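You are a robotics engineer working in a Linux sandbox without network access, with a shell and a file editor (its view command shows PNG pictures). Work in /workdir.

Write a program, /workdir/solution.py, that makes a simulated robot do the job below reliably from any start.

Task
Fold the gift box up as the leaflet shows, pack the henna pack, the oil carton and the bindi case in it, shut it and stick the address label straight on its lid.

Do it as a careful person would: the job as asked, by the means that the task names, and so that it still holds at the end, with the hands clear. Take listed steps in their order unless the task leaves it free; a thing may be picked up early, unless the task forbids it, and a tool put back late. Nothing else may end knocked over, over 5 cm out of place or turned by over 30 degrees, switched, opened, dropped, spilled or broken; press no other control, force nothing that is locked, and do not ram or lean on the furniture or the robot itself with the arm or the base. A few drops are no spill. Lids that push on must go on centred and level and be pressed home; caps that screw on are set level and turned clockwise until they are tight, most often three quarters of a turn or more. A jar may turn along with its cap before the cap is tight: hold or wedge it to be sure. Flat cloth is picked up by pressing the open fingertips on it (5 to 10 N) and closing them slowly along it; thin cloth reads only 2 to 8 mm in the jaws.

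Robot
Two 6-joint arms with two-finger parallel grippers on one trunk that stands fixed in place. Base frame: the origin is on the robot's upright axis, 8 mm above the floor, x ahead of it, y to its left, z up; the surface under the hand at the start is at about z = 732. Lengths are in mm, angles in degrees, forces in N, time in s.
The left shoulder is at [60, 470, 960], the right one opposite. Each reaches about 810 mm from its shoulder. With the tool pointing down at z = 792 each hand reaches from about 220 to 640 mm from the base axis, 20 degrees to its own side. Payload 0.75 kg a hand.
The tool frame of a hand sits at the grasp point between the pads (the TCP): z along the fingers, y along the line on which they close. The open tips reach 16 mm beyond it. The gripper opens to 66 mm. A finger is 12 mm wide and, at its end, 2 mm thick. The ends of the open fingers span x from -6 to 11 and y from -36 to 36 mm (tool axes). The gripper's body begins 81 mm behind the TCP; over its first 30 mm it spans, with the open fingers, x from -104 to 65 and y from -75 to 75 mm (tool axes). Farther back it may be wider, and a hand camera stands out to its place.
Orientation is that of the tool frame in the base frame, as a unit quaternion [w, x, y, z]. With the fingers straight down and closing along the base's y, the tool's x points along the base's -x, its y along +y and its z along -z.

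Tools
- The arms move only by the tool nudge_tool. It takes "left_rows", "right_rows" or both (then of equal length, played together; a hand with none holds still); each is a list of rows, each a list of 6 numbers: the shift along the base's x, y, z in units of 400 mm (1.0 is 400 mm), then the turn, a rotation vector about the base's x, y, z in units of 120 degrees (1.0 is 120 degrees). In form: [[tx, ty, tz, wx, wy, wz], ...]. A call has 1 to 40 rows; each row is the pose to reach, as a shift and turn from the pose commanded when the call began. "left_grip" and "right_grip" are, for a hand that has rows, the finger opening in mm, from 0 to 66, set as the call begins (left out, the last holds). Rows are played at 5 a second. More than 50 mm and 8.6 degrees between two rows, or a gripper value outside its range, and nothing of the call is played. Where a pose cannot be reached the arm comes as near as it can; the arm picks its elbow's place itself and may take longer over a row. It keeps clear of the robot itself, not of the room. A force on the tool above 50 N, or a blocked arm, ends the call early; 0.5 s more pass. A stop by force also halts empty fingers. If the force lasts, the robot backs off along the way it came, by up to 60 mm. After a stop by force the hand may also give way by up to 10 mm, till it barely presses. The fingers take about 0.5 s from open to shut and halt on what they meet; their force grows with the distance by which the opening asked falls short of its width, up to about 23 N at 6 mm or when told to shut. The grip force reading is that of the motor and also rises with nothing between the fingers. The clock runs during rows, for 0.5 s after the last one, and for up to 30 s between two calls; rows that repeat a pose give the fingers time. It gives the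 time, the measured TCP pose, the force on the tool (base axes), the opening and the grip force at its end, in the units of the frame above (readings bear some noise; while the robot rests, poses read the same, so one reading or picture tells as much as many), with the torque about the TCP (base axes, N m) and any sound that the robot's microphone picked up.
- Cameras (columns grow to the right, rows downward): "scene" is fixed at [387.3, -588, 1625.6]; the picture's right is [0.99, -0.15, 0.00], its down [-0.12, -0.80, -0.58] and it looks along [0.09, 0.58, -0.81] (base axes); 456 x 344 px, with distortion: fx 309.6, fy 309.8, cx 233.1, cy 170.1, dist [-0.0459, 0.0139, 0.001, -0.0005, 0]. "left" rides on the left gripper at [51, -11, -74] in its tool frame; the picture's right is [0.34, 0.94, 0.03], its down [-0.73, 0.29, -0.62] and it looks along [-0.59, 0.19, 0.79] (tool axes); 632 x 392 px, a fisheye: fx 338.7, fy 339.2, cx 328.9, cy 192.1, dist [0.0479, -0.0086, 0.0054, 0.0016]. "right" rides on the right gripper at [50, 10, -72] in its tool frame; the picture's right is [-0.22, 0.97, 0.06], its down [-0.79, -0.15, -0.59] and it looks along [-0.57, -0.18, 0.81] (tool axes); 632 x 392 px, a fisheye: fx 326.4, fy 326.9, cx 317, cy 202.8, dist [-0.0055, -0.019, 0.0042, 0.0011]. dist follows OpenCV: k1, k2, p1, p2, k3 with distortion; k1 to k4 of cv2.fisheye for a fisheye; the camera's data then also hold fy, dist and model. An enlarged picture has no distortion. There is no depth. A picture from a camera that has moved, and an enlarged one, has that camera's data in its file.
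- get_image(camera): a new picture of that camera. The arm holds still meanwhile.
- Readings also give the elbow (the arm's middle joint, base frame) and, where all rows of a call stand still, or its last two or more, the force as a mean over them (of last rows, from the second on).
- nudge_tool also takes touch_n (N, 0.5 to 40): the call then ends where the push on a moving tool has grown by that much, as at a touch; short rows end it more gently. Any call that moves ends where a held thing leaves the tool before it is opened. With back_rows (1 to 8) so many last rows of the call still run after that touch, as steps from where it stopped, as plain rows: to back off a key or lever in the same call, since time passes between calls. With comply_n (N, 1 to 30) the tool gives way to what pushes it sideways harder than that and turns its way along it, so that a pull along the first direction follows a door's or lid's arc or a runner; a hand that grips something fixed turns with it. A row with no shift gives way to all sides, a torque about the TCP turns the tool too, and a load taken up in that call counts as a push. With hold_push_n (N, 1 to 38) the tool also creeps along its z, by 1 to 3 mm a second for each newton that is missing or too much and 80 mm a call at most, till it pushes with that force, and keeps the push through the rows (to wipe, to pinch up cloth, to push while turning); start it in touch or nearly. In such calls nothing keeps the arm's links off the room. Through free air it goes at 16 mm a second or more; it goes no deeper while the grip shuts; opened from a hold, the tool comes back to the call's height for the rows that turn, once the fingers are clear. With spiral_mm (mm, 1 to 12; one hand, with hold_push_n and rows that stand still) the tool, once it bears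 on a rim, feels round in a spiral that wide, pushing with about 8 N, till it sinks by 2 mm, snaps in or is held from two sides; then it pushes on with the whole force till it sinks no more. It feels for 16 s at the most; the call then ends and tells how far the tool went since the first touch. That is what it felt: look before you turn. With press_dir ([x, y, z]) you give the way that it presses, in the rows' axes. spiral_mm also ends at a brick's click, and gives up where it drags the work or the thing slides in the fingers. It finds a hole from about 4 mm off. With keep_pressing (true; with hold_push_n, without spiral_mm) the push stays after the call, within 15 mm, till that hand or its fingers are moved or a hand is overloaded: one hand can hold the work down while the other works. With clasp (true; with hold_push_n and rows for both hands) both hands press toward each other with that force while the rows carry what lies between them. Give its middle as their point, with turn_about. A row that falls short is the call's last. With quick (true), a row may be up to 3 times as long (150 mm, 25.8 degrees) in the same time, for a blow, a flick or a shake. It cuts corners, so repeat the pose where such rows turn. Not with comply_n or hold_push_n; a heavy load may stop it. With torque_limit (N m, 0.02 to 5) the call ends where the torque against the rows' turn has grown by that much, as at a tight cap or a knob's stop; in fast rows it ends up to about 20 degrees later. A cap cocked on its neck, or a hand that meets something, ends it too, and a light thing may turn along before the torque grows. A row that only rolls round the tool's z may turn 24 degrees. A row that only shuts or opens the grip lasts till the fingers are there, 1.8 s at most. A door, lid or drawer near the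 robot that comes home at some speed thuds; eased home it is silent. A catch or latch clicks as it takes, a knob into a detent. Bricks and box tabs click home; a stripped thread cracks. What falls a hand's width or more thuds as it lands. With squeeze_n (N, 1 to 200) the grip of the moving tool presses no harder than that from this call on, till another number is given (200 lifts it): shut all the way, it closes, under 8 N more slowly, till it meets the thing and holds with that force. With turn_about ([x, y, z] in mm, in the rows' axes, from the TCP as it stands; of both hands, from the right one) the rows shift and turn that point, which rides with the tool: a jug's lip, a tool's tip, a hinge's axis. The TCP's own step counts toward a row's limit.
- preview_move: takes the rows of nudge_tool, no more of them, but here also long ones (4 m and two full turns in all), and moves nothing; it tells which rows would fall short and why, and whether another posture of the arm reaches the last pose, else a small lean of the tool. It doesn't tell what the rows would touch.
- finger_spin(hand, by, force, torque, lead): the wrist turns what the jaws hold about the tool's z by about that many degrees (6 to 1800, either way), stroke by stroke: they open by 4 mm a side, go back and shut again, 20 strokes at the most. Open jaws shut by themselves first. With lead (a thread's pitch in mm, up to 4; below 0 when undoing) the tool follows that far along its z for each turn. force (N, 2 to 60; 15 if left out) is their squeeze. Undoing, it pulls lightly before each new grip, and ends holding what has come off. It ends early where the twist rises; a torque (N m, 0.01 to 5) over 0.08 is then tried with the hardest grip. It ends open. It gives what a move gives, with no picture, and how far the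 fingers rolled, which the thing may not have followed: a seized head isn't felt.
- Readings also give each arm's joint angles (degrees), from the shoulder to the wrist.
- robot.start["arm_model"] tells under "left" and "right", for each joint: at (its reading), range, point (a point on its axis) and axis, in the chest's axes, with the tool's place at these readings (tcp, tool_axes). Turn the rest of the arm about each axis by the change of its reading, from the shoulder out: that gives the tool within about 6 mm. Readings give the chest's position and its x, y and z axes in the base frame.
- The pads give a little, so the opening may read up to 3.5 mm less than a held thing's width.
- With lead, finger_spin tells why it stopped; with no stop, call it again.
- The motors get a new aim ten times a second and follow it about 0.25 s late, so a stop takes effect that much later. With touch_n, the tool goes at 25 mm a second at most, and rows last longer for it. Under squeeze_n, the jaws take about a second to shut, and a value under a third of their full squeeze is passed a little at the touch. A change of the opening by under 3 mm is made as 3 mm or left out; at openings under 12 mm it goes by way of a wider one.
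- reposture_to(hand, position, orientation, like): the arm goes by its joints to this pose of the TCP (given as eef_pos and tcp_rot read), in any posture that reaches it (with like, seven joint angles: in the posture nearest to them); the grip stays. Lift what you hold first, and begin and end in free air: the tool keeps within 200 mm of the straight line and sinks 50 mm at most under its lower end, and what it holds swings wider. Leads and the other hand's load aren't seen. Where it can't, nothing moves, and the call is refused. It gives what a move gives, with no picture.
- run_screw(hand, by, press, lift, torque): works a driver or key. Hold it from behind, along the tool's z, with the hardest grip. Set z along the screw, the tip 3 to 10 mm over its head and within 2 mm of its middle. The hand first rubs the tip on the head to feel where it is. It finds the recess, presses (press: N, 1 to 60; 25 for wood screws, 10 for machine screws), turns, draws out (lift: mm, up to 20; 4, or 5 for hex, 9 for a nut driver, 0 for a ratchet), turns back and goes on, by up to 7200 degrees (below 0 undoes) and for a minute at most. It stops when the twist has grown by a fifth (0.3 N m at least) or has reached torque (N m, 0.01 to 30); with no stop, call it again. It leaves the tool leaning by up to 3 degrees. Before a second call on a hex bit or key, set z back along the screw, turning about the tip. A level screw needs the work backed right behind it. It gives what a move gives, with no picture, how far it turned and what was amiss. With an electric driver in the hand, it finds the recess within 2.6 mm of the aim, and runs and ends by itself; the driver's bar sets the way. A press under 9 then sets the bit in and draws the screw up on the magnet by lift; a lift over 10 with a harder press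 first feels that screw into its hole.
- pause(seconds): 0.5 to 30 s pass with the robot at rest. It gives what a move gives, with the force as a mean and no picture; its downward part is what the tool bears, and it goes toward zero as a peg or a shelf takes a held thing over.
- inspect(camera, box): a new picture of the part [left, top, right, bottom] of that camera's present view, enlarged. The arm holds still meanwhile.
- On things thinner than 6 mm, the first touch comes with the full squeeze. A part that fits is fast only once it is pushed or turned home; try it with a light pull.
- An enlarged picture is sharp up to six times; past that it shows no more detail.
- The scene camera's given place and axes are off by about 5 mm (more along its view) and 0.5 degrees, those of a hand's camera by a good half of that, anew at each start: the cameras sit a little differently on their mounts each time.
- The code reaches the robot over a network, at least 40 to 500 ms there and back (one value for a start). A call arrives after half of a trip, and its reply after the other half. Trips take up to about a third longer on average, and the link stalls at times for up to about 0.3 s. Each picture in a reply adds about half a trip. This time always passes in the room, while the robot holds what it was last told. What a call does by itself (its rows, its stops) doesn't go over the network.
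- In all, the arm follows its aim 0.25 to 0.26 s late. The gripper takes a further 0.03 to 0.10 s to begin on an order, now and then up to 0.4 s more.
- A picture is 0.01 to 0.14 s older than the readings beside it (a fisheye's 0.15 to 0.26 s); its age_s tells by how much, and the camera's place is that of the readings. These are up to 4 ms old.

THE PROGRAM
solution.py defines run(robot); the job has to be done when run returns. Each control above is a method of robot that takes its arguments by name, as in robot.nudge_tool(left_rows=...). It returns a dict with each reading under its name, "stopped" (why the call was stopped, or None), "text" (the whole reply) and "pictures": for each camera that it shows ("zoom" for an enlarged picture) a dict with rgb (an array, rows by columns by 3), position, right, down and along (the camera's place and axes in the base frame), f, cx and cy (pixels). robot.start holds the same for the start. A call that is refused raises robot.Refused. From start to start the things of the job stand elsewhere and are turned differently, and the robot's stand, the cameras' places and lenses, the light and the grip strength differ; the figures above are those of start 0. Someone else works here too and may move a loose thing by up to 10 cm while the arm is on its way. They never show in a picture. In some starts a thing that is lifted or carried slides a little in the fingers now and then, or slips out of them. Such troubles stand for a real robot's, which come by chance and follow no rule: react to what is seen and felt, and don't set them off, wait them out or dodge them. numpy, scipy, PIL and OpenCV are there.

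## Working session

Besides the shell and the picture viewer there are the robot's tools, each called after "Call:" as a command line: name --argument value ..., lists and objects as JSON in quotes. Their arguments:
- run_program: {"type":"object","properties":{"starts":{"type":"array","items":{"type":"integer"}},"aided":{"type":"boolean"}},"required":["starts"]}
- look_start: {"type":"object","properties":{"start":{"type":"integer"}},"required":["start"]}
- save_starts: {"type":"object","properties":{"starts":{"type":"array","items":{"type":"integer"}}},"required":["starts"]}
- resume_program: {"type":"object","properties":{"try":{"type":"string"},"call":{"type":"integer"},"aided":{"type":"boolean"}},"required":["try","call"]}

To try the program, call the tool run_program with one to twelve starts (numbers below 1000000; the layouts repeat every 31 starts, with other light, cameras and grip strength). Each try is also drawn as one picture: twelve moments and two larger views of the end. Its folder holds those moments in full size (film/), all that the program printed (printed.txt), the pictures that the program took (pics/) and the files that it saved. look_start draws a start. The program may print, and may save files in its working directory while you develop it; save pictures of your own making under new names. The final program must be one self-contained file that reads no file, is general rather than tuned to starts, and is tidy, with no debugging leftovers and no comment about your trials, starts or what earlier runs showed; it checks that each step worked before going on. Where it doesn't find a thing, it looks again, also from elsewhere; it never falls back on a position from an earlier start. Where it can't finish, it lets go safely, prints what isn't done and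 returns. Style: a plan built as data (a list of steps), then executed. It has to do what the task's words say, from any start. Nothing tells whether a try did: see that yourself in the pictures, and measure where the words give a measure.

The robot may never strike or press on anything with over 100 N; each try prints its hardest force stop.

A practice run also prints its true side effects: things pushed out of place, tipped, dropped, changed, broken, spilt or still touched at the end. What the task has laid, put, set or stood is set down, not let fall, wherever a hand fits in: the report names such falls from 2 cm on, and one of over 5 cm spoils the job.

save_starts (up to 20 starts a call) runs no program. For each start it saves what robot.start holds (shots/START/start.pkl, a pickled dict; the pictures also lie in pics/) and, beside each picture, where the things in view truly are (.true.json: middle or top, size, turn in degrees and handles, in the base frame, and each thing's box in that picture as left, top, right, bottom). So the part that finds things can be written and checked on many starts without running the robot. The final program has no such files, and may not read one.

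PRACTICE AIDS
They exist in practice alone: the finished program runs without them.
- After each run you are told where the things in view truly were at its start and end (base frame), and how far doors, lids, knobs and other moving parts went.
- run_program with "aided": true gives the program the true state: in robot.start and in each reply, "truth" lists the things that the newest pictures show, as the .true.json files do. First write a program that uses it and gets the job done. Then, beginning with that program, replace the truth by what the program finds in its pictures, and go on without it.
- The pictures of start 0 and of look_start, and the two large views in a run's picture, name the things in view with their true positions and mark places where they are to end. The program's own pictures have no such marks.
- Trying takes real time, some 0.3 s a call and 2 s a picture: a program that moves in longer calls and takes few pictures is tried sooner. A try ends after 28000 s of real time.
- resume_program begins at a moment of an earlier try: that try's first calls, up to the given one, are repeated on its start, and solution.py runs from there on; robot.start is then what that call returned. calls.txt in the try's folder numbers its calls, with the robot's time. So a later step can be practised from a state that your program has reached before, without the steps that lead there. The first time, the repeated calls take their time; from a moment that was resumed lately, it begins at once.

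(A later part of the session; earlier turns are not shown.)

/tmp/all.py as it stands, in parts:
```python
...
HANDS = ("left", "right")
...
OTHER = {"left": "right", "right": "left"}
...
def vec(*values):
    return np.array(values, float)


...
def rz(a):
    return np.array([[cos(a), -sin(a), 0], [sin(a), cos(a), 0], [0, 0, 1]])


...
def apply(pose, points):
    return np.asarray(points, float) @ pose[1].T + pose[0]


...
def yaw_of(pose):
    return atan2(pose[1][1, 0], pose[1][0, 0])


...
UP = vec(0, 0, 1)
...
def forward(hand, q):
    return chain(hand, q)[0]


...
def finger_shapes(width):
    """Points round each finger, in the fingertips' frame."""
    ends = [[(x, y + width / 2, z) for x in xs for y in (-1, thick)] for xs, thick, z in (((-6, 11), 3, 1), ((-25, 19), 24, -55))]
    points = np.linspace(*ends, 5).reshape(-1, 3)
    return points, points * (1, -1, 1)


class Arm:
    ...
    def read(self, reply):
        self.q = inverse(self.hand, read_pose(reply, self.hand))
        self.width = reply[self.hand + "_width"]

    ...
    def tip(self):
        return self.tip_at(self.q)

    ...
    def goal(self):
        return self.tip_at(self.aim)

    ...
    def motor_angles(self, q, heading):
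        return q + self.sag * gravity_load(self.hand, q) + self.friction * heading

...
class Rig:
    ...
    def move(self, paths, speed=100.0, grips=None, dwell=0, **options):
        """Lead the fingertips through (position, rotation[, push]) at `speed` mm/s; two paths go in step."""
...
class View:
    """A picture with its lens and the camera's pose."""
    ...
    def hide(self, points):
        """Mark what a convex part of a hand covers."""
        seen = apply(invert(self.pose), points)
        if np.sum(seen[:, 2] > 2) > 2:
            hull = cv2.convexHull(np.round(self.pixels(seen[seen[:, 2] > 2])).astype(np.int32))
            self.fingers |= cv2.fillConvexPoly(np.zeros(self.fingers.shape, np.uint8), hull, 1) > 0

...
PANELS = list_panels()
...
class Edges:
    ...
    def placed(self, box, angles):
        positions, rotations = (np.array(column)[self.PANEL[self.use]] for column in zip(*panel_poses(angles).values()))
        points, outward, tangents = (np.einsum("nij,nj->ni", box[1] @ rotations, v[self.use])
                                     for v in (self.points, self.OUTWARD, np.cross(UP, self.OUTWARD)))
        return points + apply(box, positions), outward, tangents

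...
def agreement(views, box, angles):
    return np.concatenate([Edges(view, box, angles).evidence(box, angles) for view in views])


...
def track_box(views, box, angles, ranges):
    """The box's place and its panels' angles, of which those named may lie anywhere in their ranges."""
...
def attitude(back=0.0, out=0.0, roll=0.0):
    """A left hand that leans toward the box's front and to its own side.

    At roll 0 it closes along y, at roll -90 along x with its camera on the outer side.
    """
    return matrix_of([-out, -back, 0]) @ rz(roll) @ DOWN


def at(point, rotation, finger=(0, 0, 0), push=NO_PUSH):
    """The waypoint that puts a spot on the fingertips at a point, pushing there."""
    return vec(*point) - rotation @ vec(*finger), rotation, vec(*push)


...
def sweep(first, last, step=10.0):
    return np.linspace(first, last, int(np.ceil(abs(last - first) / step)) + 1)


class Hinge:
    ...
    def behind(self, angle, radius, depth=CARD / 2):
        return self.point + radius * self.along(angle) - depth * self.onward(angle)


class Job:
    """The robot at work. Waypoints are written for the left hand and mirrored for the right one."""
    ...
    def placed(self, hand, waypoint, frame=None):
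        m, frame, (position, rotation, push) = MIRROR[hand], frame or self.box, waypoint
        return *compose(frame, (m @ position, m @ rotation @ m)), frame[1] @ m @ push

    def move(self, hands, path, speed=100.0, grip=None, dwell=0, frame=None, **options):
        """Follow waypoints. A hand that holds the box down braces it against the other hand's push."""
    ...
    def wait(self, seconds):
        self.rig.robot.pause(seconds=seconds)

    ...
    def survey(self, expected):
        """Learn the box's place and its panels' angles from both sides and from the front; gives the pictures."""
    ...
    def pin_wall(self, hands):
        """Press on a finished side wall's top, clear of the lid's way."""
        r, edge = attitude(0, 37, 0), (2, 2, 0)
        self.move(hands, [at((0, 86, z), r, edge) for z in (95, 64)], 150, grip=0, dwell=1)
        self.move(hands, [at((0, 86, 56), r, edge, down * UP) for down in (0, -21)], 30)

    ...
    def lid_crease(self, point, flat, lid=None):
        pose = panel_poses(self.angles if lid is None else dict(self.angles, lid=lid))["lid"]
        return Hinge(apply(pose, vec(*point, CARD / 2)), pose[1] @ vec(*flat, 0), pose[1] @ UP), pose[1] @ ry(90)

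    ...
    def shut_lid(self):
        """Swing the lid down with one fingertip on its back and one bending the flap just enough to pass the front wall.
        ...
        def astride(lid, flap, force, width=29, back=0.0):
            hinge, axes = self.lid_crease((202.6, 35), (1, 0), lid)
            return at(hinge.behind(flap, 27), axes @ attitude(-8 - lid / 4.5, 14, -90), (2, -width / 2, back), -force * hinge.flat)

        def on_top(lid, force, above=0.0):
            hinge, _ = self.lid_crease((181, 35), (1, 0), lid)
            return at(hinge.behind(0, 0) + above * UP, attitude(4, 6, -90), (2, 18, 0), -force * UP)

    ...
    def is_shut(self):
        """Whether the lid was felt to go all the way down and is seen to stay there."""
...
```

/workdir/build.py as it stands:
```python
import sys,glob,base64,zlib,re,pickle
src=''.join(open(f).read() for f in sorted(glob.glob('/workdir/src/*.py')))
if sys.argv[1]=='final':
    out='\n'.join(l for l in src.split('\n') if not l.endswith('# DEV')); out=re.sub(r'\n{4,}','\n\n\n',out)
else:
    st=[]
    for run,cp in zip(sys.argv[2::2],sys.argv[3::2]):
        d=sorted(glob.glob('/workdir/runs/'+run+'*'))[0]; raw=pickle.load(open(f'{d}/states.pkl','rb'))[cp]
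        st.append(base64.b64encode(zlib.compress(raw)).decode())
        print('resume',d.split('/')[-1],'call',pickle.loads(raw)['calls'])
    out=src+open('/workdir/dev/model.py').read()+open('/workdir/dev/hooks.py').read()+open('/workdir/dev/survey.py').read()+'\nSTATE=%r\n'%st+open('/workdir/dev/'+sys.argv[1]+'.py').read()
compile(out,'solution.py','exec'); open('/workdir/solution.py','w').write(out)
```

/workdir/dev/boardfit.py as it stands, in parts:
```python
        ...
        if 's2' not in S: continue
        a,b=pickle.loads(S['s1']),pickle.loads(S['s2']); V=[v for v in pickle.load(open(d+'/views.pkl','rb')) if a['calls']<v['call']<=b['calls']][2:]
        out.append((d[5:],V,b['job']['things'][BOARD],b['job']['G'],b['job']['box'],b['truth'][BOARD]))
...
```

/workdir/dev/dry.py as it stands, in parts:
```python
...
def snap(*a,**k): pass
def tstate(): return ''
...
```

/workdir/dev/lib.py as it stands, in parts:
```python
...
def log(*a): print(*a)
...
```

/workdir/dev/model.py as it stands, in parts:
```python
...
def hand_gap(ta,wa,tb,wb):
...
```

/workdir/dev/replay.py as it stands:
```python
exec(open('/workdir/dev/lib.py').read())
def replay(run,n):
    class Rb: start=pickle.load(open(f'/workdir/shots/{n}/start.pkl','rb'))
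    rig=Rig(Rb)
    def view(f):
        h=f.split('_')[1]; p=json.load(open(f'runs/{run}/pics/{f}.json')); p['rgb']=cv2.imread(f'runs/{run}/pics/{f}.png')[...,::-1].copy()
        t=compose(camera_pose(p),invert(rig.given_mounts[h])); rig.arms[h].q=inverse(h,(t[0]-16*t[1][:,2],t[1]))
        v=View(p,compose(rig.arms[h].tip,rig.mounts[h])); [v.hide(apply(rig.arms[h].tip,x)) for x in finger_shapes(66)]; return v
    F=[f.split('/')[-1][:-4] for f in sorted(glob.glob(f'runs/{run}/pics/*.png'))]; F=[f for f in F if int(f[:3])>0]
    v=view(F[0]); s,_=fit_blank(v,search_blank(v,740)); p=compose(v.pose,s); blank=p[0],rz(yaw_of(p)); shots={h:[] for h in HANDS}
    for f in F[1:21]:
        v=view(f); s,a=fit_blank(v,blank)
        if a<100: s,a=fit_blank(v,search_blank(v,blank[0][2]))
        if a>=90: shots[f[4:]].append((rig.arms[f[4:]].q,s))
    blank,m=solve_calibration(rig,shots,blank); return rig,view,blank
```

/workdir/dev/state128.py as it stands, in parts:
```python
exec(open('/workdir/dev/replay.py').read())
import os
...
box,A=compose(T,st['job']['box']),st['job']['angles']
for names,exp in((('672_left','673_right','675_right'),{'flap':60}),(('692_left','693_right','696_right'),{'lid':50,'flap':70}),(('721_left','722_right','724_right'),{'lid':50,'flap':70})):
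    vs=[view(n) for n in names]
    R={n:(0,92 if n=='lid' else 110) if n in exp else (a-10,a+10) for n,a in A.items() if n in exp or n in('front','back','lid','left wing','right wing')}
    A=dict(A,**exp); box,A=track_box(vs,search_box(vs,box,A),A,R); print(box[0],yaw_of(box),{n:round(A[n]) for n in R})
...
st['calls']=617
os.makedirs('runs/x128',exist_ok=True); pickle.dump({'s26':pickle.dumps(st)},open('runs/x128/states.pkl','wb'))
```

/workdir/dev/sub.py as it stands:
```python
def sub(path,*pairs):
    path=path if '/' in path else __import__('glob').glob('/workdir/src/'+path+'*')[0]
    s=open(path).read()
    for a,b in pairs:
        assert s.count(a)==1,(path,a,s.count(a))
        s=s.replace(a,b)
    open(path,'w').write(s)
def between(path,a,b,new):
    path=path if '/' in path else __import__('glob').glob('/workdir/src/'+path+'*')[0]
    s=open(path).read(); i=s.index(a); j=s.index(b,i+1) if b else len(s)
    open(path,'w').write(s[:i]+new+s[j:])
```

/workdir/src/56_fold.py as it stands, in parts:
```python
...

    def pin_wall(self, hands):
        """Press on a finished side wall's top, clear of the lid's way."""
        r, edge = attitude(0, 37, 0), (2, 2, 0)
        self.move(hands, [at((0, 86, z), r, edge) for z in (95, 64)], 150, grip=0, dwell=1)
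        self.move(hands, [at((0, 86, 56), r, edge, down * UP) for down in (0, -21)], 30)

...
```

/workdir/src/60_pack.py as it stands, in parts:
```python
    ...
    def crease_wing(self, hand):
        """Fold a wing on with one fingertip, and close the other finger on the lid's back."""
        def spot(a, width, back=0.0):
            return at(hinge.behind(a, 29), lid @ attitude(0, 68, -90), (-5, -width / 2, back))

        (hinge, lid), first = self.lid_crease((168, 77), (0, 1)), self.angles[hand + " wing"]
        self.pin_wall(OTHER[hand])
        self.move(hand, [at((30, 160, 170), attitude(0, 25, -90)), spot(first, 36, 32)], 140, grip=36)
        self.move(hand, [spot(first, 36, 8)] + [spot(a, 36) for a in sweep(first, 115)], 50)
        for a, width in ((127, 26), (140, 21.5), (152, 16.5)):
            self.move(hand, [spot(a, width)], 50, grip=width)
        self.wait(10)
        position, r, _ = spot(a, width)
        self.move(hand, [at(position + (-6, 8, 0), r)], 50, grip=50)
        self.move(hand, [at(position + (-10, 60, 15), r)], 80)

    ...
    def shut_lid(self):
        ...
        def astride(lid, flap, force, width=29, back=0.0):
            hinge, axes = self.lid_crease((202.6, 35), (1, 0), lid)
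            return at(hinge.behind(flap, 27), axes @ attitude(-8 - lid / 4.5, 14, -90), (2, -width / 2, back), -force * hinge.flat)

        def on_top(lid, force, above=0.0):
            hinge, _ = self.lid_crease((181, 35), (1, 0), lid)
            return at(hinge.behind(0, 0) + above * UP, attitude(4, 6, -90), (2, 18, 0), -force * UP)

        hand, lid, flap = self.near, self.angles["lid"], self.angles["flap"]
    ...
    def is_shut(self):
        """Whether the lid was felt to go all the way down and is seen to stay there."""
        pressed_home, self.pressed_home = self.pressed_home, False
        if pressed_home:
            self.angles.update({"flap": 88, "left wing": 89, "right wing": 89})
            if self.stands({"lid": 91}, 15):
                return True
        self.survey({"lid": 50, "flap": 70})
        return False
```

Call:
resume_program --try "116_start128" --call 623 --aided true

```text
start 128: the program ran to its end; ended at 1486 s after 3 calls; force stops 0; side effects: bk box lid is still touched; bk box flap is still touched; bk box left roll is still touched; picture: runs/120_start128/film.png
truly, at the start (base frame, mm): gift box middle [319.0, -152.0, 733.0], turned -83.0 degrees; henna pack middle [439.0, 193.0, 747.0], turned -153.0 degrees; gift box inside top [323.0, -152.0, 734.0], turned -83.0 degrees; oil carton middle [421.0, 252.0, 751.0], turned 56.0 degrees; bindi case middle [354.0, 344.0, 746.0], turned -85.0 degrees; address label middle [396.0, -400.0, 806.0], turned -120.0 degrees; gift box left inner wall middle [298.0, 20.0, 733.0], turned to -0.0 degrees (shut 90.0, open 0.0); gift board middle [404.0, 267.0, 735.0], turned -155.0 degrees; gift box left wall top middle [302.0, -8.0, 733.0], turned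 to -0.0 degrees (shut 90.0, open 0.0); gift box back wall middle [396.0, -143.0, 733.0], turned to -0.0 degrees (shut 90.0, open 0.0); gift box front wall middle [241.0, -161.0, 733.0], turned to 0.0 degrees (shut 90.0, open 0.0); gift box left outer wall middle [305.0, -38.0, 733.0], turned to -0.0 degrees (shut 90.0, open 0.0); gift box left back ear middle [382.0, -37.0, 733.0], turned to 0.0 degrees (shut 90.0, open 0.0); gift box left front ear middle [230.0, -55.0, 733.0], turned to -0.0 degrees (shut 90.0, open 0.0); gift box right outer wall middle [332.0, -267.0, 733.0], turned to -0.0 degrees (shut 90.0, open 0.0); gift box right back ear middle [407.0, -250.0, 733.0], turned to 0.0 degrees (shut 90.0, open 0.0)
truly, at the end (base frame, mm): gift box middle [390.0, 2.0, 733.0], turned -80.0 degrees; henna pack middle [424.0, 8.0, 743.0], turned 101.0 degrees; oil carton middle [394.0, -30.0, 746.0], turned 100.0 degrees; bindi case middle [372.0, 37.0, 741.0], turned -169.0 degrees; address label middle [396.0, -400.0, 806.0], turned -120.0 degrees; gift box left wall top middle [375.0, 86.0, 785.0], turned to 94.9 degrees (shut 90.0, open 0.0); gift box left lid wing middle [373.0, 78.0, 781.0], turned to 88.8 degrees (shut 90.0, open 0.0); gift box tuck flap middle [339.0, -7.0, 791.0], turned to 89.4 degrees (shut 90.0, open 0.0); gift box left outer wall middle [374.0, 89.0, 759.0], turned to 89.5 degrees (shut 90.0, open 0.0); gift box left inner wall middle [375.0, 82.0, 759.0], turned to 84.3 degrees (shut 90.0, open 0.0); gift box front wall middle [340.0, -7.0, 759.0], turned to 91.0 degrees (shut 90.0, open 0.0); gift box lid middle [393.0, 3.0, 800.0], turned to 72.6 degrees (shut 90.0, open 0.0); gift box right lid wing middle [401.0, -75.0,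 781.0], turned to 88.3 degrees (shut 90.0, open 0.0); gift box right front ear middle [377.0, -87.0, 757.0], turned to 89.4 degrees (shut 90.0, open 0.0); gift box right wall top middle [406.0, -82.0, 785.0], turned to 93.0 degrees (shut 90.0, open 0.0); gift box right inner wall middle [405.0, -78.0, 760.0], turned to 86.2 degrees (shut 90.0, open 0.0)
truly, parts that move: gift box left inner wall turns from 90 (shut) to 0 (open) degrees: -0 at the start, -0 to 84.3 on the way, 84.3 at the end; gift box left wall top turns from 90 (shut) to 0 (open) degrees: -0 at the start, -0 to 95 on the way, 94.9 at the end; gift box back wall turns from 90 (shut) to 0 (open) degrees: -0 at the start, -0 to 90 on the way, 89.7 at the end; gift box front wall turns from 90 (shut) to 0 (open) degrees: 0 at the start, 0 to 91 on the way, 91 at the end; gift box left outer wall turns from 90 (shut) to 0 (open) degrees: -0 at the start, -0 to 89.5 on the way, 89.5 at the end; gift box left back ear turns from 90 (shut) to 0 (open) degrees: 0 at the start, 0 to 0 on the way, 0 at the end; gift box left front ear turns from 90 (shut) to 0 (open) degrees: -0 at the start, -0 to -0 on the way, -0 at the end; gift box right outer wall turns from 90 (shut) to 0 (open) degrees: -0 at the start, -0 to 89.5 on the way, 89.5 at the end
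box[390, 2, 733] y10 t0 F=91 B=90? lid=73 flap=89 Lfe=89? Lbe=89? Lo=9
```

```bash
cd /workdir; grep -n "def hand_gap" -B22 -A12 dev/model.py dev/survey.py | cut -c1-220 | head -60; python3 - <<'EOF'
exec(open('/workdir/dev/lib.py').read()); exec(open('/workdir/dev/model.py').read())
job=Job.__new__(Job); job.box=(vec(0,0,0),np.eye(3)); job.angles=dict(dict.fromkeys(PANELS,90.),lid=5,flap=56)
pin=job.placed('left',at((0,86,56),attitude(0,37,0),(2,2,0)))[:2]
for y,lean,lean2 in((35,14,6),(15,20,14),(5,22,18),(0,24,20),(0,26,24),(-5,28,24)):
    g=[]
    for lid,flap in((5,56),(5,100),(30,100),(55,112),(72,112)):
        hinge,axes=job.lid_crease((202.6,y),(1,0),lid)
        w=at(hinge.behind(flap,27),axes@attitude(-8-lid/4.5,lean,-90),(2,-14.5,0)); g.append(hand_gap(pin,0,job.placed('right',w)[:2],29)[0])
    for lid in(75,90):
        hinge,_=job.lid_crease((181,y),(1,0),lid); w=at(hinge.behind(0,0),attitude(4,lean2,-90),(2,18,0)); g.append(hand_gap(pin,0,job.placed('right',w)[:2],36)[0])
    print(y,lean,lean2,np.round(g))
EOF
```

```text
dev/model.py-3-from scipy.spatial import ConvexHull
dev/model.py-4-def _box(x,y,z): return np.array(list(itertools.product(x,y,z)),float)
dev/model.py-5-def hand_parts(w):
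dev/model.py-6-    P={}
dev/model.py-7-    for s in (1,-1):
dev/model.py-8-        h=w/2
dev/model.py-9-        P['fin%+d'%s]=np.vstack([_box((-5,10),(s*h,s*(h+2)),(0,)),_box((-24,18),(s*h,s*(h+23)),(-55,)),_box((-29,27),(s*h,s*(h+28)),(-70,-88))])
dev/model.py-10-    P['rail']=_box((-38,20),(-78,78),(-120,-90)); P['cam']=_box((35,65),(-30,30),(-125,-86))
dev/model.py-11-    P['mount']=np.vstack([_box((-110,-62),(-24,24),(-155,-110)),_box((-40,),(-24,24),(-150,-125))]); P['body']=_box((-30,30),(-32,32),(-235,-120))
dev/model.py-12-    return P
dev/model.py-13-_H={}
dev/model.py-14-def hand_model(w):
dev/model.py-15-    w=int(round(w))
dev/model.py-16-    if w not in _H:
dev/model.py-17-        out={}
dev/model.py-18-        for k,v in hand_parts(w).items():
dev/model.py-19-            hull=ConvexHull(v); pts=[v]
dev/model.py-20-            for a,b in {tuple(sorted(e)) for t in hull.simplices for e in itertools.combinations(t,2)}:
dev/model.py-21-                pts.append(np.linspace(v[a],v[b],int(np.linalg.norm(v[a]-v[b])/7)+2))
dev/model.py-22-            out[k]=(v,np.vstack(pts),hull.equations,hull.simplices)
dev/model.py-23-        _H[w]=out
dev/model.py-24-    return _H[w]
dev/model.py:25:def hand_gap(ta,wa,tb,wb):
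dev/model.py-26-    best=(999,'')
dev/model.py-27-    if np.linalg.norm(ta[0]-tb[0])>450: return best
dev/model.py-28-    for (t1,w1,t2,w2,rev) in ((ta,wa,tb,wb,0),(tb,wb,ta,wa,1)):
dev/model.py-29-        rel=compose(invert(t2),t1)
dev/model.py-30-        for k,(v,pts,_,_) in hand_model(w1).items():
dev/model.py-31-            p=apply(rel,pts)
dev/model.py-32-            for k2,(_,_,eq,_) in hand_model(w2).items():
dev/model.py-33-                best=min(best,(float((p@eq[:,:3].T+eq[:,3]).max(1).min()),k2+'/'+k if rev else k+'/'+k2))
dev/model.py-34-    return best
dev/model.py-35-def plate_gap(hand,tip,w):
dev/model.py-36-    q=inverse(hand,(tip[0]-16*tip[1][:,2],tip[1])); pts=chain(hand,q)[1]
dev/model.py-37-    def d(p):
35 14 6 [77. 74. 67. 58. 63. 17. 10.]
15 20 14 [61. 61. 60. 59. 58. 20. 13.]
5 22 18 [54. 54. 54. 54. 55. 23. 15.]
0 24 20 [50. 50. 52. 52. 54. 26. 16.]
0 26 24 [50. 51. 52. 53. 55. 35. 23.]
-5 28 24 [46. 48. 49. 51. 54. 33. 21.]
```

```bash
cd /workdir && sed -n 1,54p src/37_track.py; sed -n 70,105p src/37_track.py
```

```text
def within(polygon, points):
    """Which points lie inside a flat polygon."""
    a = np.asarray(polygon, float)
    b, x, y = np.roll(a, -1, 0), points[:, :1], points[:, 1:2]
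    crossings = ((a[:, 1] > y) != (b[:, 1] > y)) & (x < a[:, 0] + (y - a[:, 1]) * (b[:, 0] - a[:, 0]) / (b[:, 1] - a[:, 1] + 1e-9))
    return crossings.sum(1) % 2 == 1


class Edges:
    """Those points on the panels' rims at which a view should show pink card ending."""

    RIMS = [edge_points(outline, 5, 4) for *_, outline in PANELS.values()]
    PANEL = np.concatenate([np.full(len(points), i) for i, (points, _) in enumerate(RIMS)])
    POINTS, OUTWARD = (np.vstack(column) for column in zip(*RIMS))
    CUT = ~within(OUTLINE, POINTS + OUTWARD) | ((np.abs(np.abs(POINTS[:, 0]) - 53.3) < 1.1) & (np.abs(POINTS[:, 1]) > 88))
    CLEAR = 0.022

    def __init__(self, view, box, angles):
        self.view = view
        poses = [compose(box, pose) for pose in panel_poses(angles).values()]
        eyes = np.array([apply(invert(pose), view.pose[0]) for pose in poses])
        sight = unit(eyes[self.PANEL] - self.POINTS)
        self.points, self.use = self.POINTS + CARD * UP * (sight[:, 2:] > 0), slice(None)
        points, outward, _ = self.placed(box, angles)
        hidden, backed = np.abs(sight[:, 2]) < 0.15, np.zeros(len(points), bool)
        for i, (pose, eye, (*_, outline)) in enumerate(zip(poses, eyes, PANELS.values())):
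            for reach in (-1.5, 3.5):
                ray = apply(invert(pose), points + reach * outward) - eye
                share = (CARD * (eye[2] > 0) - eye[2]) / (ray[:, 2] + 1e-9)
                hit = within(outline, eye + share[:, None] * ray) & (share > 0) & (self.PANEL != i)
                hidden |= hit & ((1 - share) * np.linalg.norm(ray, axis=1) > 1)
                backed |= hit & (reach > 0)
        cut_face = self.CUT & (np.sum(sight * self.OUTWARD, 1) > 0.3)
        self.use = np.flatnonzero(~hidden & (cut_face | ~backed) & (apply(invert(view.pose), points)[:, 2] > 20))

    def placed(self, box, angles):
        positions, rotations = (np.array(column)[self.PANEL[self.use]] for column in zip(*panel_poses(angles).values()))
        points, outward, tangents = (np.einsum("nij,nj->ni", box[1] @ rotations, v[self.use])
                                     for v in (self.points, self.OUTWARD, np.cross(UP, self.OUTWARD)))
        return points + apply(box, positions), outward, tangents

    def evidence(self, box, angles):
        """For each point: up to 1 where its edge shows, down to -1 where it is missing, 0 where the robot hides it."""
        if not len(self.use):
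            return np.zeros(0)
        fading = self.view.fading(*self.view.rims(*self.placed(box, angles)), np.arange(-2.0, 3)).max(1)
        return np.nan_to_num(np.clip((fading / self.CLEAR - 1) / 0.6, -1, 1))


def agreement(views, box, angles):
    return np.concatenate([Edges(view, box, angles).evidence(box, angles) for view in views])


def refine_box(views, box, angles, free, reaches=(12, 8, 5, 3, 3)):
    """Fit the box's place and the angles of the free panels to the nearest edges."""
    def state(x):
        return (box[0] + vec(*x[:2], 0), rz(x[2]) @ box[1]), dict(angles, **{name: angles.get(name, 0) + d for name, d in zip(free, x[3:])})

    x = np.zeros(3 + len(free))
    for reach in reaches:
        matches, offsets = [], np.arange(-reach - 1, reach + 1.01, 0.5)
        for view in views:
            edges = Edges(view, *state(x))
            if len(edges.use):
                pixels, across = view.rims(*edges.placed(*state(x)))
                shift, strength = strongest(np.sqrt(np.nan_to_num(view.fading(pixels, across, offsets))), offsets, reach)
                found = strength ** 2 > Edges.CLEAR
                edges.use = edges.use[found]
                matches.append((edges, (pixels + across * shift[:, None])[found], across[found]))

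        def misfit(x):
            rows = [np.sum((edges.view.project(edges.placed(*state(x))[0]) - target) * across, 1) for edges, target, across in matches]
            return np.concatenate(rows + [x / 8])

        x = least_squares(misfit, x, loss="cauchy", f_scale=max(0.8, reach / 5), max_nfev=6).x
    return state(x)


def track_box(views, box, angles, ranges):
    """The box's place and its panels' angles, of which those named may lie anywhere in their ranges."""
    for _ in range(2):
        box, angles = refine_box(views, box, angles, [], (12, 7, 4))
        for name, (low, high) in ranges.items():
            best = max(sweep(low, high, 5),
                       key=lambda a: agreement(views, box, dict(angles, **{name: a})).sum() - abs(a - angles.get(name, 0)) / 40)
            angles = dict(angles, **{name: best})
    refined = refine_box(views, box, angles, list(ranges), (5, 3, 3))
    return refined if agreement(views, *refined).sum() > agreement(views, box, angles).sum() - 20 else (box, angles)
```

```bash
cd /workdir && export OMP_NUM_THREADS=1 OPENBLAS_NUM_THREADS=1; python3 - <<'EOF'
exec(open('/workdir/dev/replay.py').read())
rig,view,blank=replay('116_start128',128)
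st=pickle.loads(pickle.load(open('runs/x128/states.pkl','rb'))['s26'])
def sv(box,A,names,exp):
    vs=[view(n) for n in names]
    R={n:(0,92 if n=='lid' else 110) if n in exp else (a-10,a+10) for n,a in A.items() if n in exp or n in('front','back','lid')}
    box,A=track_box(vs,box,dict(A,**exp),R); e=agreement(vs,box,A); print(exp,box[0],round(yaw_of(box),1),{n:round(A[n]) for n in R},round(e.sum()),np.count_nonzero(e)); return box,A
b0,A0=st['job']['box'],dict(st['job']['angles'],**{"flap": 88, "left wing": 89, "right wing": 89})
b,A=sv(b0,A0,('692_left','693_right','696_right'),{'lid':91})
for f in(70,50): sv(b,A,('701_left','702_right','704_right'),{'lid':50,'flap':f}); sv(b0,A0,('692_left','693_right','696_right'),{'lid':50,'flap':f})
EOF
```

```text
{'lid': 91} [395.94  -3.69 733.53] 10.0 {'front': 95, 'back': 91, 'lid': 63} 160 282
{'lid': 50, 'flap': 70} [396.85  -3.8  733.53] 10.0 {'front': 92, 'back': 91, 'lid': 93, 'flap': 70} 130 293
{'lid': 50, 'flap': 70} [395.94  -3.85 733.53] 9.8 {'front': 95, 'back': 91, 'lid': 63, 'flap': 90} 160 280
{'lid': 50, 'flap': 50} [396.8   -3.76 733.53] 10.0 {'front': 92, 'back': 92, 'lid': 53, 'flap': 45} 245 260
{'lid': 50, 'flap': 50} [396.69  -3.57 733.53] 10.0 {'front': 90, 'back': 92, 'lid': 52, 'flap': 45} 200 210
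```

```bash
cd /workdir && python3 - <<'EOF'
exec(open('/workdir/dev/sub.py').read())
sub('56',('def pin_wall(self, hands):','def pin_wall(self, hands, force=21):'),('at((0, 86, 56), r, edge, down * UP) for down in (0, -21)','at((0, 86, 56), r, edge, down * UP) for down in (0, -force)'))
sub('60',('''            hinge, axes = self.lid_crease((202.6, 35), (1, 0), lid)
            return at(hinge.behind(flap, 27), axes @ attitude(-8 - lid / 4.5, 14, -90), (2, -width / 2, back), -force * hinge.flat)
''','''            hinge, axes = self.lid_crease((202.6, 0), (1, 0), lid)
            return at(hinge.behind(flap, 27), axes @ attitude(-8 - lid / 4.5, 20, -90), (4, -width / 2, back), -force * hinge.flat)
'''),('''            hinge, _ = self.lid_crease((181, 35), (1, 0), lid)
            return at(hinge.behind(0, 0) + above * UP, attitude(4, 6, -90), (2, 18, 0), -force * UP)
''','''            hinge, _ = self.lid_crease((181, 4), (1, 0), lid)
            return at(hinge.behind(0, 0) + above * UP, attitude(4, 21, -90), (7.5, 18, 0), -force * UP)
'''),('''        self.pin_wall(OTHER[hand])
        self.move(hand, [at((20, 130, 215)''','''        self.pin_wall(OTHER[hand], 29)
        self.move(hand, [at((20, 130, 215)'''),('{"lid": 50, "flap": 70}','{"lid": 50, "flap": 50}'))
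import pickle,os
exec(open('/workdir/dev/lib.py').read())
st=pickle.loads(pickle.load(open('runs/x128/states.pkl','rb'))['s26']); S={'s26':pickle.dumps(st)}
st['job']['box']=(vec(396.8,-3.76,733.53),rz(10)); st['job']['angles'].update({'front': 92, 'back': 92, 'lid': 53, 'flap': 45,'left wing':89,'right wing':89}); st['calls']=645
S['again']=pickle.dumps(st); pickle.dump(S,open('runs/x128/states.pkl','wb'))
EOF
cat > dev/e67.py <<'EOF'
def resync(job):
    for h,a in job.arms.items():
        a.read(job.rig.robot.start); a.aim=a.q.copy(); a.command=forward(h,a.motor_angles(a.q,a.heading))
def experiment(job):
    resync(job); log(tstate())
    job.shut_lid(); snap('shut'); print(job.is_shut(),tstate()[:60])
EOF
python3 build.py e67 x128 s26
```

```text
resume x128 call 617
```

Call:
resume_program --try "116_start128" --call 617 --aided true

```text
start 128: the program ran to its end; ended at 1528 s after 21 calls; force stops 0; side effects: none; picture: runs/121_start128/film.png
truly, at the start (base frame, mm): gift box middle [319.0, -152.0, 733.0], turned -83.0 degrees; henna pack middle [439.0, 193.0, 747.0], turned -153.0 degrees; gift box inside top [323.0, -152.0, 734.0], turned -83.0 degrees; oil carton middle [421.0, 252.0, 751.0], turned 56.0 degrees; bindi case middle [354.0, 344.0, 746.0], turned -85.0 degrees; address label middle [396.0, -400.0, 806.0], turned -120.0 degrees; gift box left inner wall middle [298.0, 20.0, 733.0], turned to -0.0 degrees (shut 90.0, open 0.0); gift board middle [404.0, 267.0, 735.0], turned -155.0 degrees; gift box left wall top middle [302.0, -8.0, 733.0], turned to -0.0 degrees (shut 90.0, open 0.0); gift box back wall middle [396.0, -143.0, 733.0], turned to -0.0 degrees (shut 90.0, open 0.0); gift box front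 wall middle [241.0, -161.0, 733.0], turned to 0.0 degrees (shut 90.0, open 0.0); gift box left outer wall middle [305.0, -38.0, 733.0], turned to -0.0 degrees (shut 90.0, open 0.0); gift box left back ear middle [382.0, -37.0, 733.0], turned to 0.0 degrees (shut 90.0, open 0.0); gift box left front ear middle [230.0, -55.0, 733.0], turned to -0.0 degrees (shut 90.0, open 0.0); gift box right outer wall middle [332.0, -267.0, 733.0], turned to -0.0 degrees (shut 90.0, open 0.0); gift box right back ear middle [407.0, -250.0, 733.0], turned to 0.0 degrees (shut 90.0, open 0.0)
truly, at the end (base frame, mm): address label middle [396.0, -400.0, 806.0], turned -120.0 degrees; gift box left wall top middle [375.0, 86.0, 785.0], turned to 94.9 degrees (shut 90.0, open 0.0); gift box right wall top middle [385.0, -84.0, 785.0], turned to 93.0 degrees (shut 90.0, open 0.0); gift box left outer wall middle [375.0, 90.0, 759.0], turned to 89.5 degrees (shut 90.0, open 0.0); gift box right outer wall middle [386.0, -87.0, 759.0], turned to 89.5 degrees (shut 90.0, open 0.0); gift box right front ear middle [356.0, -86.0, 758.0], turned to 89.4 degrees (shut 90.0, open 0.0); gift box left lid wing middle [376.0, 78.0, 764.0], turned to 88.8 degrees (shut 90.0, open 0.0); gift box right lid wing middle [386.0, -76.0, 764.0], turned to 88.8 degrees (shut 90.0, open 0.0); gift box left inner wall middle [375.0, 82.0, 759.0], turned to 84.3 degrees (shut 90.0, open 0.0); gift box right inner wall middle [385.0, -80.0, 760.0], turned to 86.3 degrees (shut 90.0, open 0.0); gift board middle [404.0, 268.0, 735.0], turned -155.0 degrees; gift box lid middle [381.0, 1.0, 783.0], turned to 91.5 degrees (shut 90.0, open 0.0); gift box tuck flap middle [331.0, -2.0, 758.0], turned to 88.0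 degrees (shut 90.0, open 0.0); gift box front wall middle [328.0, -2.0, 759.0], turned to 89.3 degrees (shut 90.0, open 0.0); gift box back wall middle [431.0, 4.0, 759.0], turned to 91.1 degrees (shut 90.0, open 0.0); label feeder middle [434.0, -422.0, 769.0], turned -120.0 degrees
truly, parts that move: gift box left inner wall turns from 90 (shut) to 0 (open) degrees: -0 at the start, -0 to 84.3 on the way, 84.3 at the end; gift box left wall top turns from 90 (shut) to 0 (open) degrees: -0 at the start, -0 to 95 on the way, 94.9 at the end; gift box back wall turns from 90 (shut) to 0 (open) degrees: -0 at the start, -0 to 91.1 on the way, 91.1 at the end; gift box front wall turns from 90 (shut) to 0 (open) degrees: 0 at the start, 0 to 89.5 on the way, 89.3 at the end; gift box left outer wall turns from 90 (shut) to 0 (open) degrees: -0 at the start, -0 to 89.5 on the way, 89.5 at the end; gift box left back ear turns from 90 (shut) to 0 (open) degrees: 0 at the start, 0 to 0 on the way, 0 at the end; gift box left front ear turns from 90 (shut) to 0 (open) degrees: -0 at the start, -0 to -0 on the way, -0 at the end; gift box right outer wall turns from 90 (shut) to 0 (open) degrees: -0 at the start, -0 to 89.5 on the way, 89.5 at the end
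True box[380, 1, 733] y4 t0 F=89? B=91? lid=92 flap=88 Lfe=89? Lb
```

```bash
cd /workdir && head -12 runs/121_start128/log.txt | cut -c1-200; python3 build.py e67 x128 again
```

```text
box[380, 1, 733] y4 t0 F=90? B=90? lid=6? flap=56? Lfe=89? Lbe=89? Lo=90 Lt=95 Li=84 Lw=89 Rfe=89 Rbe=89? Ro=90 Rt=93 Ri=86 Rw=86
#618 L [2 84 65] e[-1.1 1.3 -3.2] F[1 -0 2] w0 | box[380,1,733] y4 t0 F=90 B=90 lid=4 flap=56 Lfe=89 Lbe=89 Lo=90 Lt=95 Li=84 Lw=89 Rfe=89 Rbe=89 Ro=90 Rt=93 Ri=86 Rw=86 
#619 L [2 84 57] e[-1.3 1.6 -2 ] F[2 -2 29] w0 | Lo=89 
#620 L [2 84 57] e[-1.3 1.7 -2 ] F[1 -2 28] w0 R [42 -7 197] e[-2.7 0.3 -2.9] F[-8 -7 -2] w34 |  
#621 L [2 84 57] e[-1.4 1.9 -2.1] F[2 -1 30] w0 R [35 4 147] e[-2 -1.5 -2.2] F[-1 -1 6] w34 | lid=5 flap=105 Lo=90 
#622 L [2 84 57] e[-1.4 1.9 -2.1] F[1 0 30] w0 R [33 4 148] e[-2.9 -1.7 -5.2] F[7 7 3] w29 | lid=7 flap=109 
#623 L [2 84 57] e[-1.4 1.9 -2 ] F[4 -0 31] w0 R [-33 5 68] e[1.8 -1.3 -1.5] F[-2 1 4] w29 | lid=73 flap=118 Rw=88 
#624 L [2 84 57] e[-1.6 1.5 -2.1] F[-1 0 26] w0 R [-39 5 69] e[4 -1.5 -2 ] F[5 6 1] w30 | lid=72 flap=114 
#625 L [2 84 57] e[-1.5 1.6 -2.1] F[-2 -1 26] w0 R [-41 3 76] e[-2.3 0.9 -2.6] F[-4 -3 2] w36 | lid=76 flap=100 
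#626 L [2 84 57] e[-1.5 1.6 -2.1] F[-1 0 24] w0 R [-43 3 57] e[-2 0 -4.3] F[-1 1 10] w36 | F=89 lid=92 flap=88 Rw=89 
#628 L [2 84 57] e[-1.5 1.6 -2.2] F[-2 1 26] w0 R [-43 3 117] e[-1.9 -0.8 -5.1] F[0 -0 -3] w36 | B=91 
  snap 1 shut box[380, 1, 733] y4 t0 F=89 B=91 lid=92 flap=88 Lfe=89? Lbe=89? Lo=90 Lt=95 Li=84 Lw=89 Rfe=89? Rbe=89? Ro=90? Rt=93 Ri=86? Rw=89
resume x128 call 645
```

Call:
resume_program --try "116_start128" --call 645 --aided true

```text
start 128: the program ran to its end; ended at 1600 s after 21 calls; force stops 0; side effects: none; picture: runs/122_start128/film.png
truly, at the start (base frame, mm): gift box middle [319.0, -152.0, 733.0], turned -83.0 degrees; henna pack middle [439.0, 193.0, 747.0], turned -153.0 degrees; gift box inside top [323.0, -152.0, 734.0], turned -83.0 degrees; oil carton middle [421.0, 252.0, 751.0], turned 56.0 degrees; bindi case middle [354.0, 344.0, 746.0], turned -85.0 degrees; address label middle [396.0, -400.0, 806.0], turned -120.0 degrees; gift box left inner wall middle [298.0, 20.0, 733.0], turned to -0.0 degrees (shut 90.0, open 0.0); gift board middle [404.0, 267.0, 735.0], turned -155.0 degrees; gift box left wall top middle [302.0, -8.0, 733.0], turned to -0.0 degrees (shut 90.0, open 0.0); gift box back wall middle [396.0, -143.0, 733.0], turned to -0.0 degrees (shut 90.0, open 0.0); gift box front wall middle [241.0, -161.0, 733.0], turned to 0.0 degrees (shut 90.0, open 0.0); gift box left outer wall middle [305.0, -38.0, 733.0], turned to -0.0 degrees (shut 90.0, open 0.0); gift box left back ear middle [382.0, -37.0, 733.0], turned to 0.0 degrees (shut 90.0, open 0.0); gift box left front ear middle [230.0, -55.0, 733.0], turned to -0.0 degrees (shut 90.0, open 0.0); gift box right outer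 wall middle [332.0, -267.0, 733.0], turned to -0.0 degrees (shut 90.0, open 0.0); gift box right back ear middle [407.0, -250.0, 733.0], turned to 0.0 degrees (shut 90.0, open 0.0)
truly, at the end (base frame, mm): address label middle [396.0, -400.0, 806.0], turned -120.0 degrees; gift box left wall top middle [378.0, 85.0, 785.0], turned to 94.7 degrees (shut 90.0, open 0.0); gift box right wall top middle [415.0, -82.0, 785.0], turned to 93.0 degrees (shut 90.0, open 0.0); gift box left outer wall middle [377.0, 88.0, 759.0], turned to 89.5 degrees (shut 90.0, open 0.0); gift box right outer wall middle [416.0, -85.0, 759.0], turned to 89.5 degrees (shut 90.0, open 0.0); gift box left lid wing middle [380.0, 77.0, 764.0], turned to 88.9 degrees (shut 90.0, open 0.0); gift box left inner wall middle [378.0, 81.0, 759.0], turned to 84.6 degrees (shut 90.0, open 0.0); gift box right lid wing middle [414.0, -74.0, 764.0], turned to 88.8 degrees (shut 90.0, open 0.0); gift box right inner wall middle [414.0, -78.0, 760.0], turned to 86.3 degrees (shut 90.0, open 0.0); gift board middle [404.0, 268.0, 735.0], turned -155.0 degrees; gift box lid middle [397.0, 2.0, 783.0], turned to 91.5 degrees (shut 90.0, open 0.0); gift box front wall middle [346.0, -10.0, 759.0], turned to 89.3 degrees (shut 90.0, open 0.0); gift box tuck flap middle [349.0, -9.0, 758.0], turned to 88.0 degrees (shut 90.0, open 0.0); gift box back wall middle [446.0, 13.0, 759.0], turned to 91.0 degrees (shut 90.0, open 0.0); label feeder middle [434.0, -422.0, 769.0], turned -120.0 degrees
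truly, parts that move: gift box left inner wall turns from 90 (shut) to 0 (open) degrees: -0 at the start, -0 to 84.6 on the way, 84.6 at the end; gift box left wall top turns from 90 (shut) to 0 (open) degrees: -0 at the start, -0 to 94.9 on the way, 94.7 at the end; gift box back wall turns from 90 (shut) to 0 (open) degrees: -0 at the start, -0 to 91.1 on the way, 91 at the end; gift box front wall turns from 90 (shut) to 0 (open) degrees: 0 at the start, 0 to 91.5 on the way, 89.3 at the end; gift box left outer wall turns from 90 (shut) to 0 (open) degrees: -0 at the start, -0 to 90 on the way, 89.5 at the end; gift box left back ear turns from 90 (shut) to 0 (open) degrees: 0 at the start, 0 to 0 on the way, 0 at the end; gift box left front ear turns from 90 (shut) to 0 (open) degrees: -0 at the start, -0 to 89.6 on the way, 89.4 at the end; gift box right outer wall turns from 90 (shut) to 0 (open) degrees: -0 at the start, -0 to 89.5 on the way, 89.5 at the end
True box[396, 2, 733] y13 t0 F=89 B=91 lid=92 flap=88 Lfe=89? Lbe
```

```bash
cd /workdir && head -14 runs/122_start128/log.txt | cut -c1-200
```

```text
box[391, 2, 733] y10 t0 F=90? B=90? lid=6? flap=56? Lfe=89 Lbe=89? Lo=90 Lt=95 Li=84 Lw=89 Rfe=89 Rbe=89? Ro=90 Rt=93 Ri=86 Rw=88
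#646 L [2 84 65] e[-1.2 1.6 -6.1] F[-1 2 1] w0 | box[391,2,733] y10 t0 F=91 B=91 lid=53 flap=46 Lfe=89 Lbe=89 Lo=90 Lt=95 Li=84 Lw=89 Rfe=89 Rbe=89 Ro=90 Rt=93 Ri=86 Rw=88 
#647 L [2 84 57] e[-0.7 0.1 -1.9] F[2 -1 29] w0 | box[393,0,733] y11 
#648 L [2 84 57] e[-0.7 0.1 -1.9] F[2 -2 29] w0 R [-62 -6 143] e[2.9 2.7 -1 ] F[2 2 3] w34 | box[392,0,733] 
#649 L [2 84 57] e[-0.8 0.5 -1.9] F[4 -1 26] w0 R [-30 5 98] e[1.8 0.5 -6.3] F[-8 -5 2] w34 | box[393,1,733] lid=60 flap=102 
#650 L [2 84 57] e[-0.8 0.5 -2 ] F[4 -2 28] w0 R [-32 5 96] e[4.1 0.5 -5.4] F[-1 2 -1] w28 | flap=106 
#651 L [2 84 57] e[0 0.7 -2 ] F[5 -2 30] w0 R [-35 5 66] e[6 -0.3 -2.9] F[-4 -0 4] w28 | box[396,2,733] y13 lid=80 flap=108 Lfe=90 
#652 L [2 84 57] e[-0.3 0.6 -2.1] F[-3 3 24] w0 R [-41 5 67] e[7.3 -0.5 -3.3] F[4 4 -3] w28 | lid=76 flap=106 Lfe=89 
#653 L [2 84 57] e[-0.2 0.3 -2.1] F[-2 1 25] w0 R [-42 3 75] e[5.1 0.2 -3.4] F[-4 -3 2] w36 | F=90 lid=78 flap=99 Lfe=90 
#654 L [2 84 57] e[0.1 0.2 -2.2] F[-2 1 25] w0 R [-45 3 55] e[5 -0.4 -2.4] F[1 0 14] w36 | F=89 lid=92 flap=88 Rw=89 
#656 L [2 84 57] e[-0.3 0.2 -2.2] F[-1 2 27] w0 R [-45 3 115] e[4.7 -0.5 -5.7] F[-1 0 -4] w36 |  
  snap 1 shut box[396, 2, 733] y13 t0 F=89 B=91 lid=92 flap=88 Lfe=90 Lbe=89? Lo=90 Lt=95 Li=84 Lw=89 Rfe=89? Rbe=89? Ro=90? Rt=93 Ri=86? Rw=89?
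#658 L [2 84 57] e[-0.3 0.2 -2.2] F[-1 1 26] w0 R [-15 -175 125] e[5.1 2.8 -3.1] F[5 2 -1] w36 |  
#659 L [2 84 75] e[2.5 0.1 -1.2] F[0 0 -3] w0 | Lfe=89 Li=85 
```

```bash
cd /workdir && export OMP_NUM_THREADS=1 OPENBLAS_NUM_THREADS=1; python3 - <<'EOF'
exec(open('/workdir/dev/sub.py').read())
between('60','''        hand, lid, flap = self.near, self.angles["lid"], self.angles["flap"]''',None,'''        hand, lid, flap = self.near, self.angles["lid"], self.angles["flap"]
        self.pin_wall(OTHER[hand], 29)
        self.move(hand, [at((20, 130, 215), attitude(0, 25, -90))], 140, grip=34)
        if lid < 66:
            self.move(hand, [astride(lid, flap, 0, 34, 32)], 140)
            self.move(hand, [astride(lid, flap, 0, 34, 8)] + [astride(lid, a, (a - flap) / 12, 34) for a in sweep(flap, 100)], 50)
            self.move(hand, [astride(lid, 100, 4)], grip=29)
            self.move(hand, [astride(a, np.interp(a, (30, 55), (100, 112)), 5) for a in sweep(lid, 72, 5)], 60)
            self.move(hand, [astride(72, 100, 0)], 40)
        else:
            self.move(hand, [on_top(75, 0, 40)], 140)
        self.move(hand, [on_top(75, 2)], 80, grip=36)
        self.move(hand, [on_top(a, 3) for a in sweep(80, 90, 5)] + [on_top(90, 9)], 40)
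        self.pressed_home = self.arms[hand].tip[0][2] - self.arms[hand].goal[0][2] < 3.5
        self.wait(15)
        self.move(hand, [on_top(90, 0), on_top(90, 0, 60)], 40)

    def is_shut(self):
        """Whether the lid was felt to go all the way down and is seen to stay there rather than ajar."""
        pressed_home, self.pressed_home = self.pressed_home, False
        self.angles.update({"flap": 88, "left wing": 89, "right wing": 89})
        views = self.survey({"lid": 91})
        ajar = track_box(views, self.box, dict(self.angles, lid=50, flap=50), {"lid": (0, 60), "flap": (20, 80)})
        log('  shut', [round(agreement(views, *state).sum()) for state in ((self.box, self.angles), ajar)])  # DEV
        self.box, self.angles = max((self.box, self.angles), ajar, key=lambda state: agreement(views, *state).sum())
        return pressed_home and self.angles["lid"] > 76
''')
EOF
python3 - <<'EOF'
exec(open('/workdir/dev/replay.py').read())
import os
def mk(d):
    v=View(dict(d['lens'],rgb=cv2.imdecode(d['png'],1)),d['pose']); [v.hide(apply(d['tips'][h],f)) for h in HANDS for f in finger_shapes(d['widths'][h])]; return v
def test(vs,box,A):
    A=dict(A,**{"flap": 88, "left wing": 89, "right wing": 89}); R={n:(A[n]-10,A[n]+10) for n in('front','back')}; R['lid']=(0,92)
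    s=track_box(vs,box,dict(A,lid=91),R); j=track_box(vs,s[0],dict(s[1],lid=50,flap=50),{"lid":(0,60),"flap":(20,80)}); e=agreement(vs,*s)
    return '%.0f:%.0f/%d vs %.0f,%.0f:%.0f'%(s[1]['lid'],e.sum(),np.count_nonzero(e),j[1]['lid'],j[1]['flap'],agreement(vs,*j).sum())
for d in sorted(glob.glob('runs/109_*')+glob.glob('runs/118_*')+glob.glob('runs/095_*')):
    S=pickle.load(open(d+'/states.pkl','rb')); k=26 if d[5:8]>'100' else 24; a,b=pickle.loads(S['s%d'%k]),pickle.loads(S['s%d'%(k+1)])
    V=pickle.load(open(d+'/views.pkl','rb'))
    print(d[14:],test([mk(v) for v in V if a['calls']<v['call']<=b['calls']][:3],a['job']['box'],a['job']['angles']),end=' | ')
    if d[5:8]=='118': print('\n open:',test([mk(v) for v in [v for v in V if v['call']<=a['calls']][-3:]],a['job']['box'],a['job']['angles']))
rig,view,blank=replay('116_start128',128); st=pickle.loads(pickle.load(open('runs/x128/states.pkl','rb'))['s26'])
for n in(('692_left','693_right','696_right'),('701_left','702_right','704_right')): print('ajar',test([view(x) for x in n],st['job']['box'],st['job']['angles']))
EOF
```

```text
39 85:317/377 vs 16,50:155 | 45 86:319/407 vs 50,51:183 | 66 92:283/306 vs 36,20:113 | 67 87:275/289 vs 55,20:118 | 68 92:286/313 vs 49,20:130 | 69 92:341/355 vs 20,50:132 | 70 92:377/394 vs 35,25:241 | 71 92:380/392 vs 33,47:171 | 72 92:371/374 vs 36,30:217 | 73 86:350/365 vs 49,23:181 | 74 92:379/390 vs 21,40:176 | 76 92:386/409 vs 16,45:193 | 29 88:329/346 vs 50,43:160 | 51 92:384/431 vs 4,54:206 | 52 92:356/369 vs 5,70:185 | 53 92:326/336 vs 20,50:110 | 54 92:262/270 vs 25,40:85 | 55 92:355/374 vs 20,50:150 | 56 92:331/358 vs 31,26:185 | 57 92:288/294 vs 61,17:152 | 58 92:361/386 vs 20,50:143 | 59 92:287/308 vs 34,48:70 | 60 88:319/371 vs 56,31:179 | 61 92:332/342 vs 25,40:150 | 117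 86:314/327 vs 10,50:111 | 
 open: 79:50/154 vs 30,25:84
128 92:321/361 vs 20,50:108 | 
 open: -3:161/257 vs 1,60:208
ajar 63:160/282 vs 54,45:198
ajar 87:141/281 vs 53,44:245
```

```bash
cd /workdir && export OMP_NUM_THREADS=1 OPENBLAS_NUM_THREADS=1; timeout 500 ./D "[1,4,13,24,27]" | cut -c1-170 | tail -30; python3 build.py final; python3 -m pyflakes solution.py 2>&1 | head; awk 'length>140' solution.py | wc -l; grep -n "DEV\|log(" solution.py | grep -v "np.log" ; wc -l solution.py
```

```text
== 1 ['[393. -50.] -4', '[393. -50.] -4', '[375.   0.] 0', '[375.   0.] 0']
  way (384 35 -3) (388 -8 -4) (393 -50 -4) [29, 33, 38, 42, 46, 51, 55, 60]
  raise_front L hands 8 mount/rail 21
== 4 ['[381. -90.] -8', '[ 363. -100.] 4', '[375.   0.] 0', '[375.   0.] 0']
  way (319 -152 7) (319 -104 -8) (381 -90 -8) [14, 30, 26, 18, 17, 10, 8, 2]
  raise_front L hands 8 mount/rail 21
== 13 ['[ 387. -100.] -8', '[ 363. -100.] 0', '[363.  -5.] 0', '[363.  -5.] 0']
  way (376 -114 -10) (376 -114 -10) (387 -100 -8) [21, 21, 21, 21, 19, 16, 13, 10]
  raise_front L hands 8 mount/rail 21
== 24 ['[381. -20.] -8', '[375. -50.] 0', '[375.   0.] 0', '[375.   0.] 0']
  way (281 26 6) (281 -34 6) (381 -20 -8) [22, 24, 26, 28, 15, 10, 7, 5]
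  raise_front L hands 8 mount/rail 21
  peel_label R plate -22 fin+1 5
  peel_label R plate -19 fin+1 0
  peel_label R plate -3 fin+1 0
  peel_label R plate -0 fin+1 0
== 27 ['[ 375. -100.] -0', '[ 375. -100.] -0', '[375.   0.] 0', '[375.   0.] 0']
  hover/survey/make_room R plate -2 fin+1 7
  hover/stand_by/survey R plate -2 fin+1 3
  way (228 -45 -4) (228 -100 -4) (375 -100 0) [45, 52, 58, 56, 42, 14, 11, 10]
  raise_front L hands 8 mount/rail 21
  peel_label R plate -23 fin+1 7
  peel_label R plate -23 fin+1 0
  peel_label R plate -6 fin+1 0
  peel_label R plate -4 fin+1 0
python3.13: No module named pyflakes
0
1947 solution.py
```

```bash
cd /workdir && cp solution.py dev/solution_123.py
```

```text
(no output)
```

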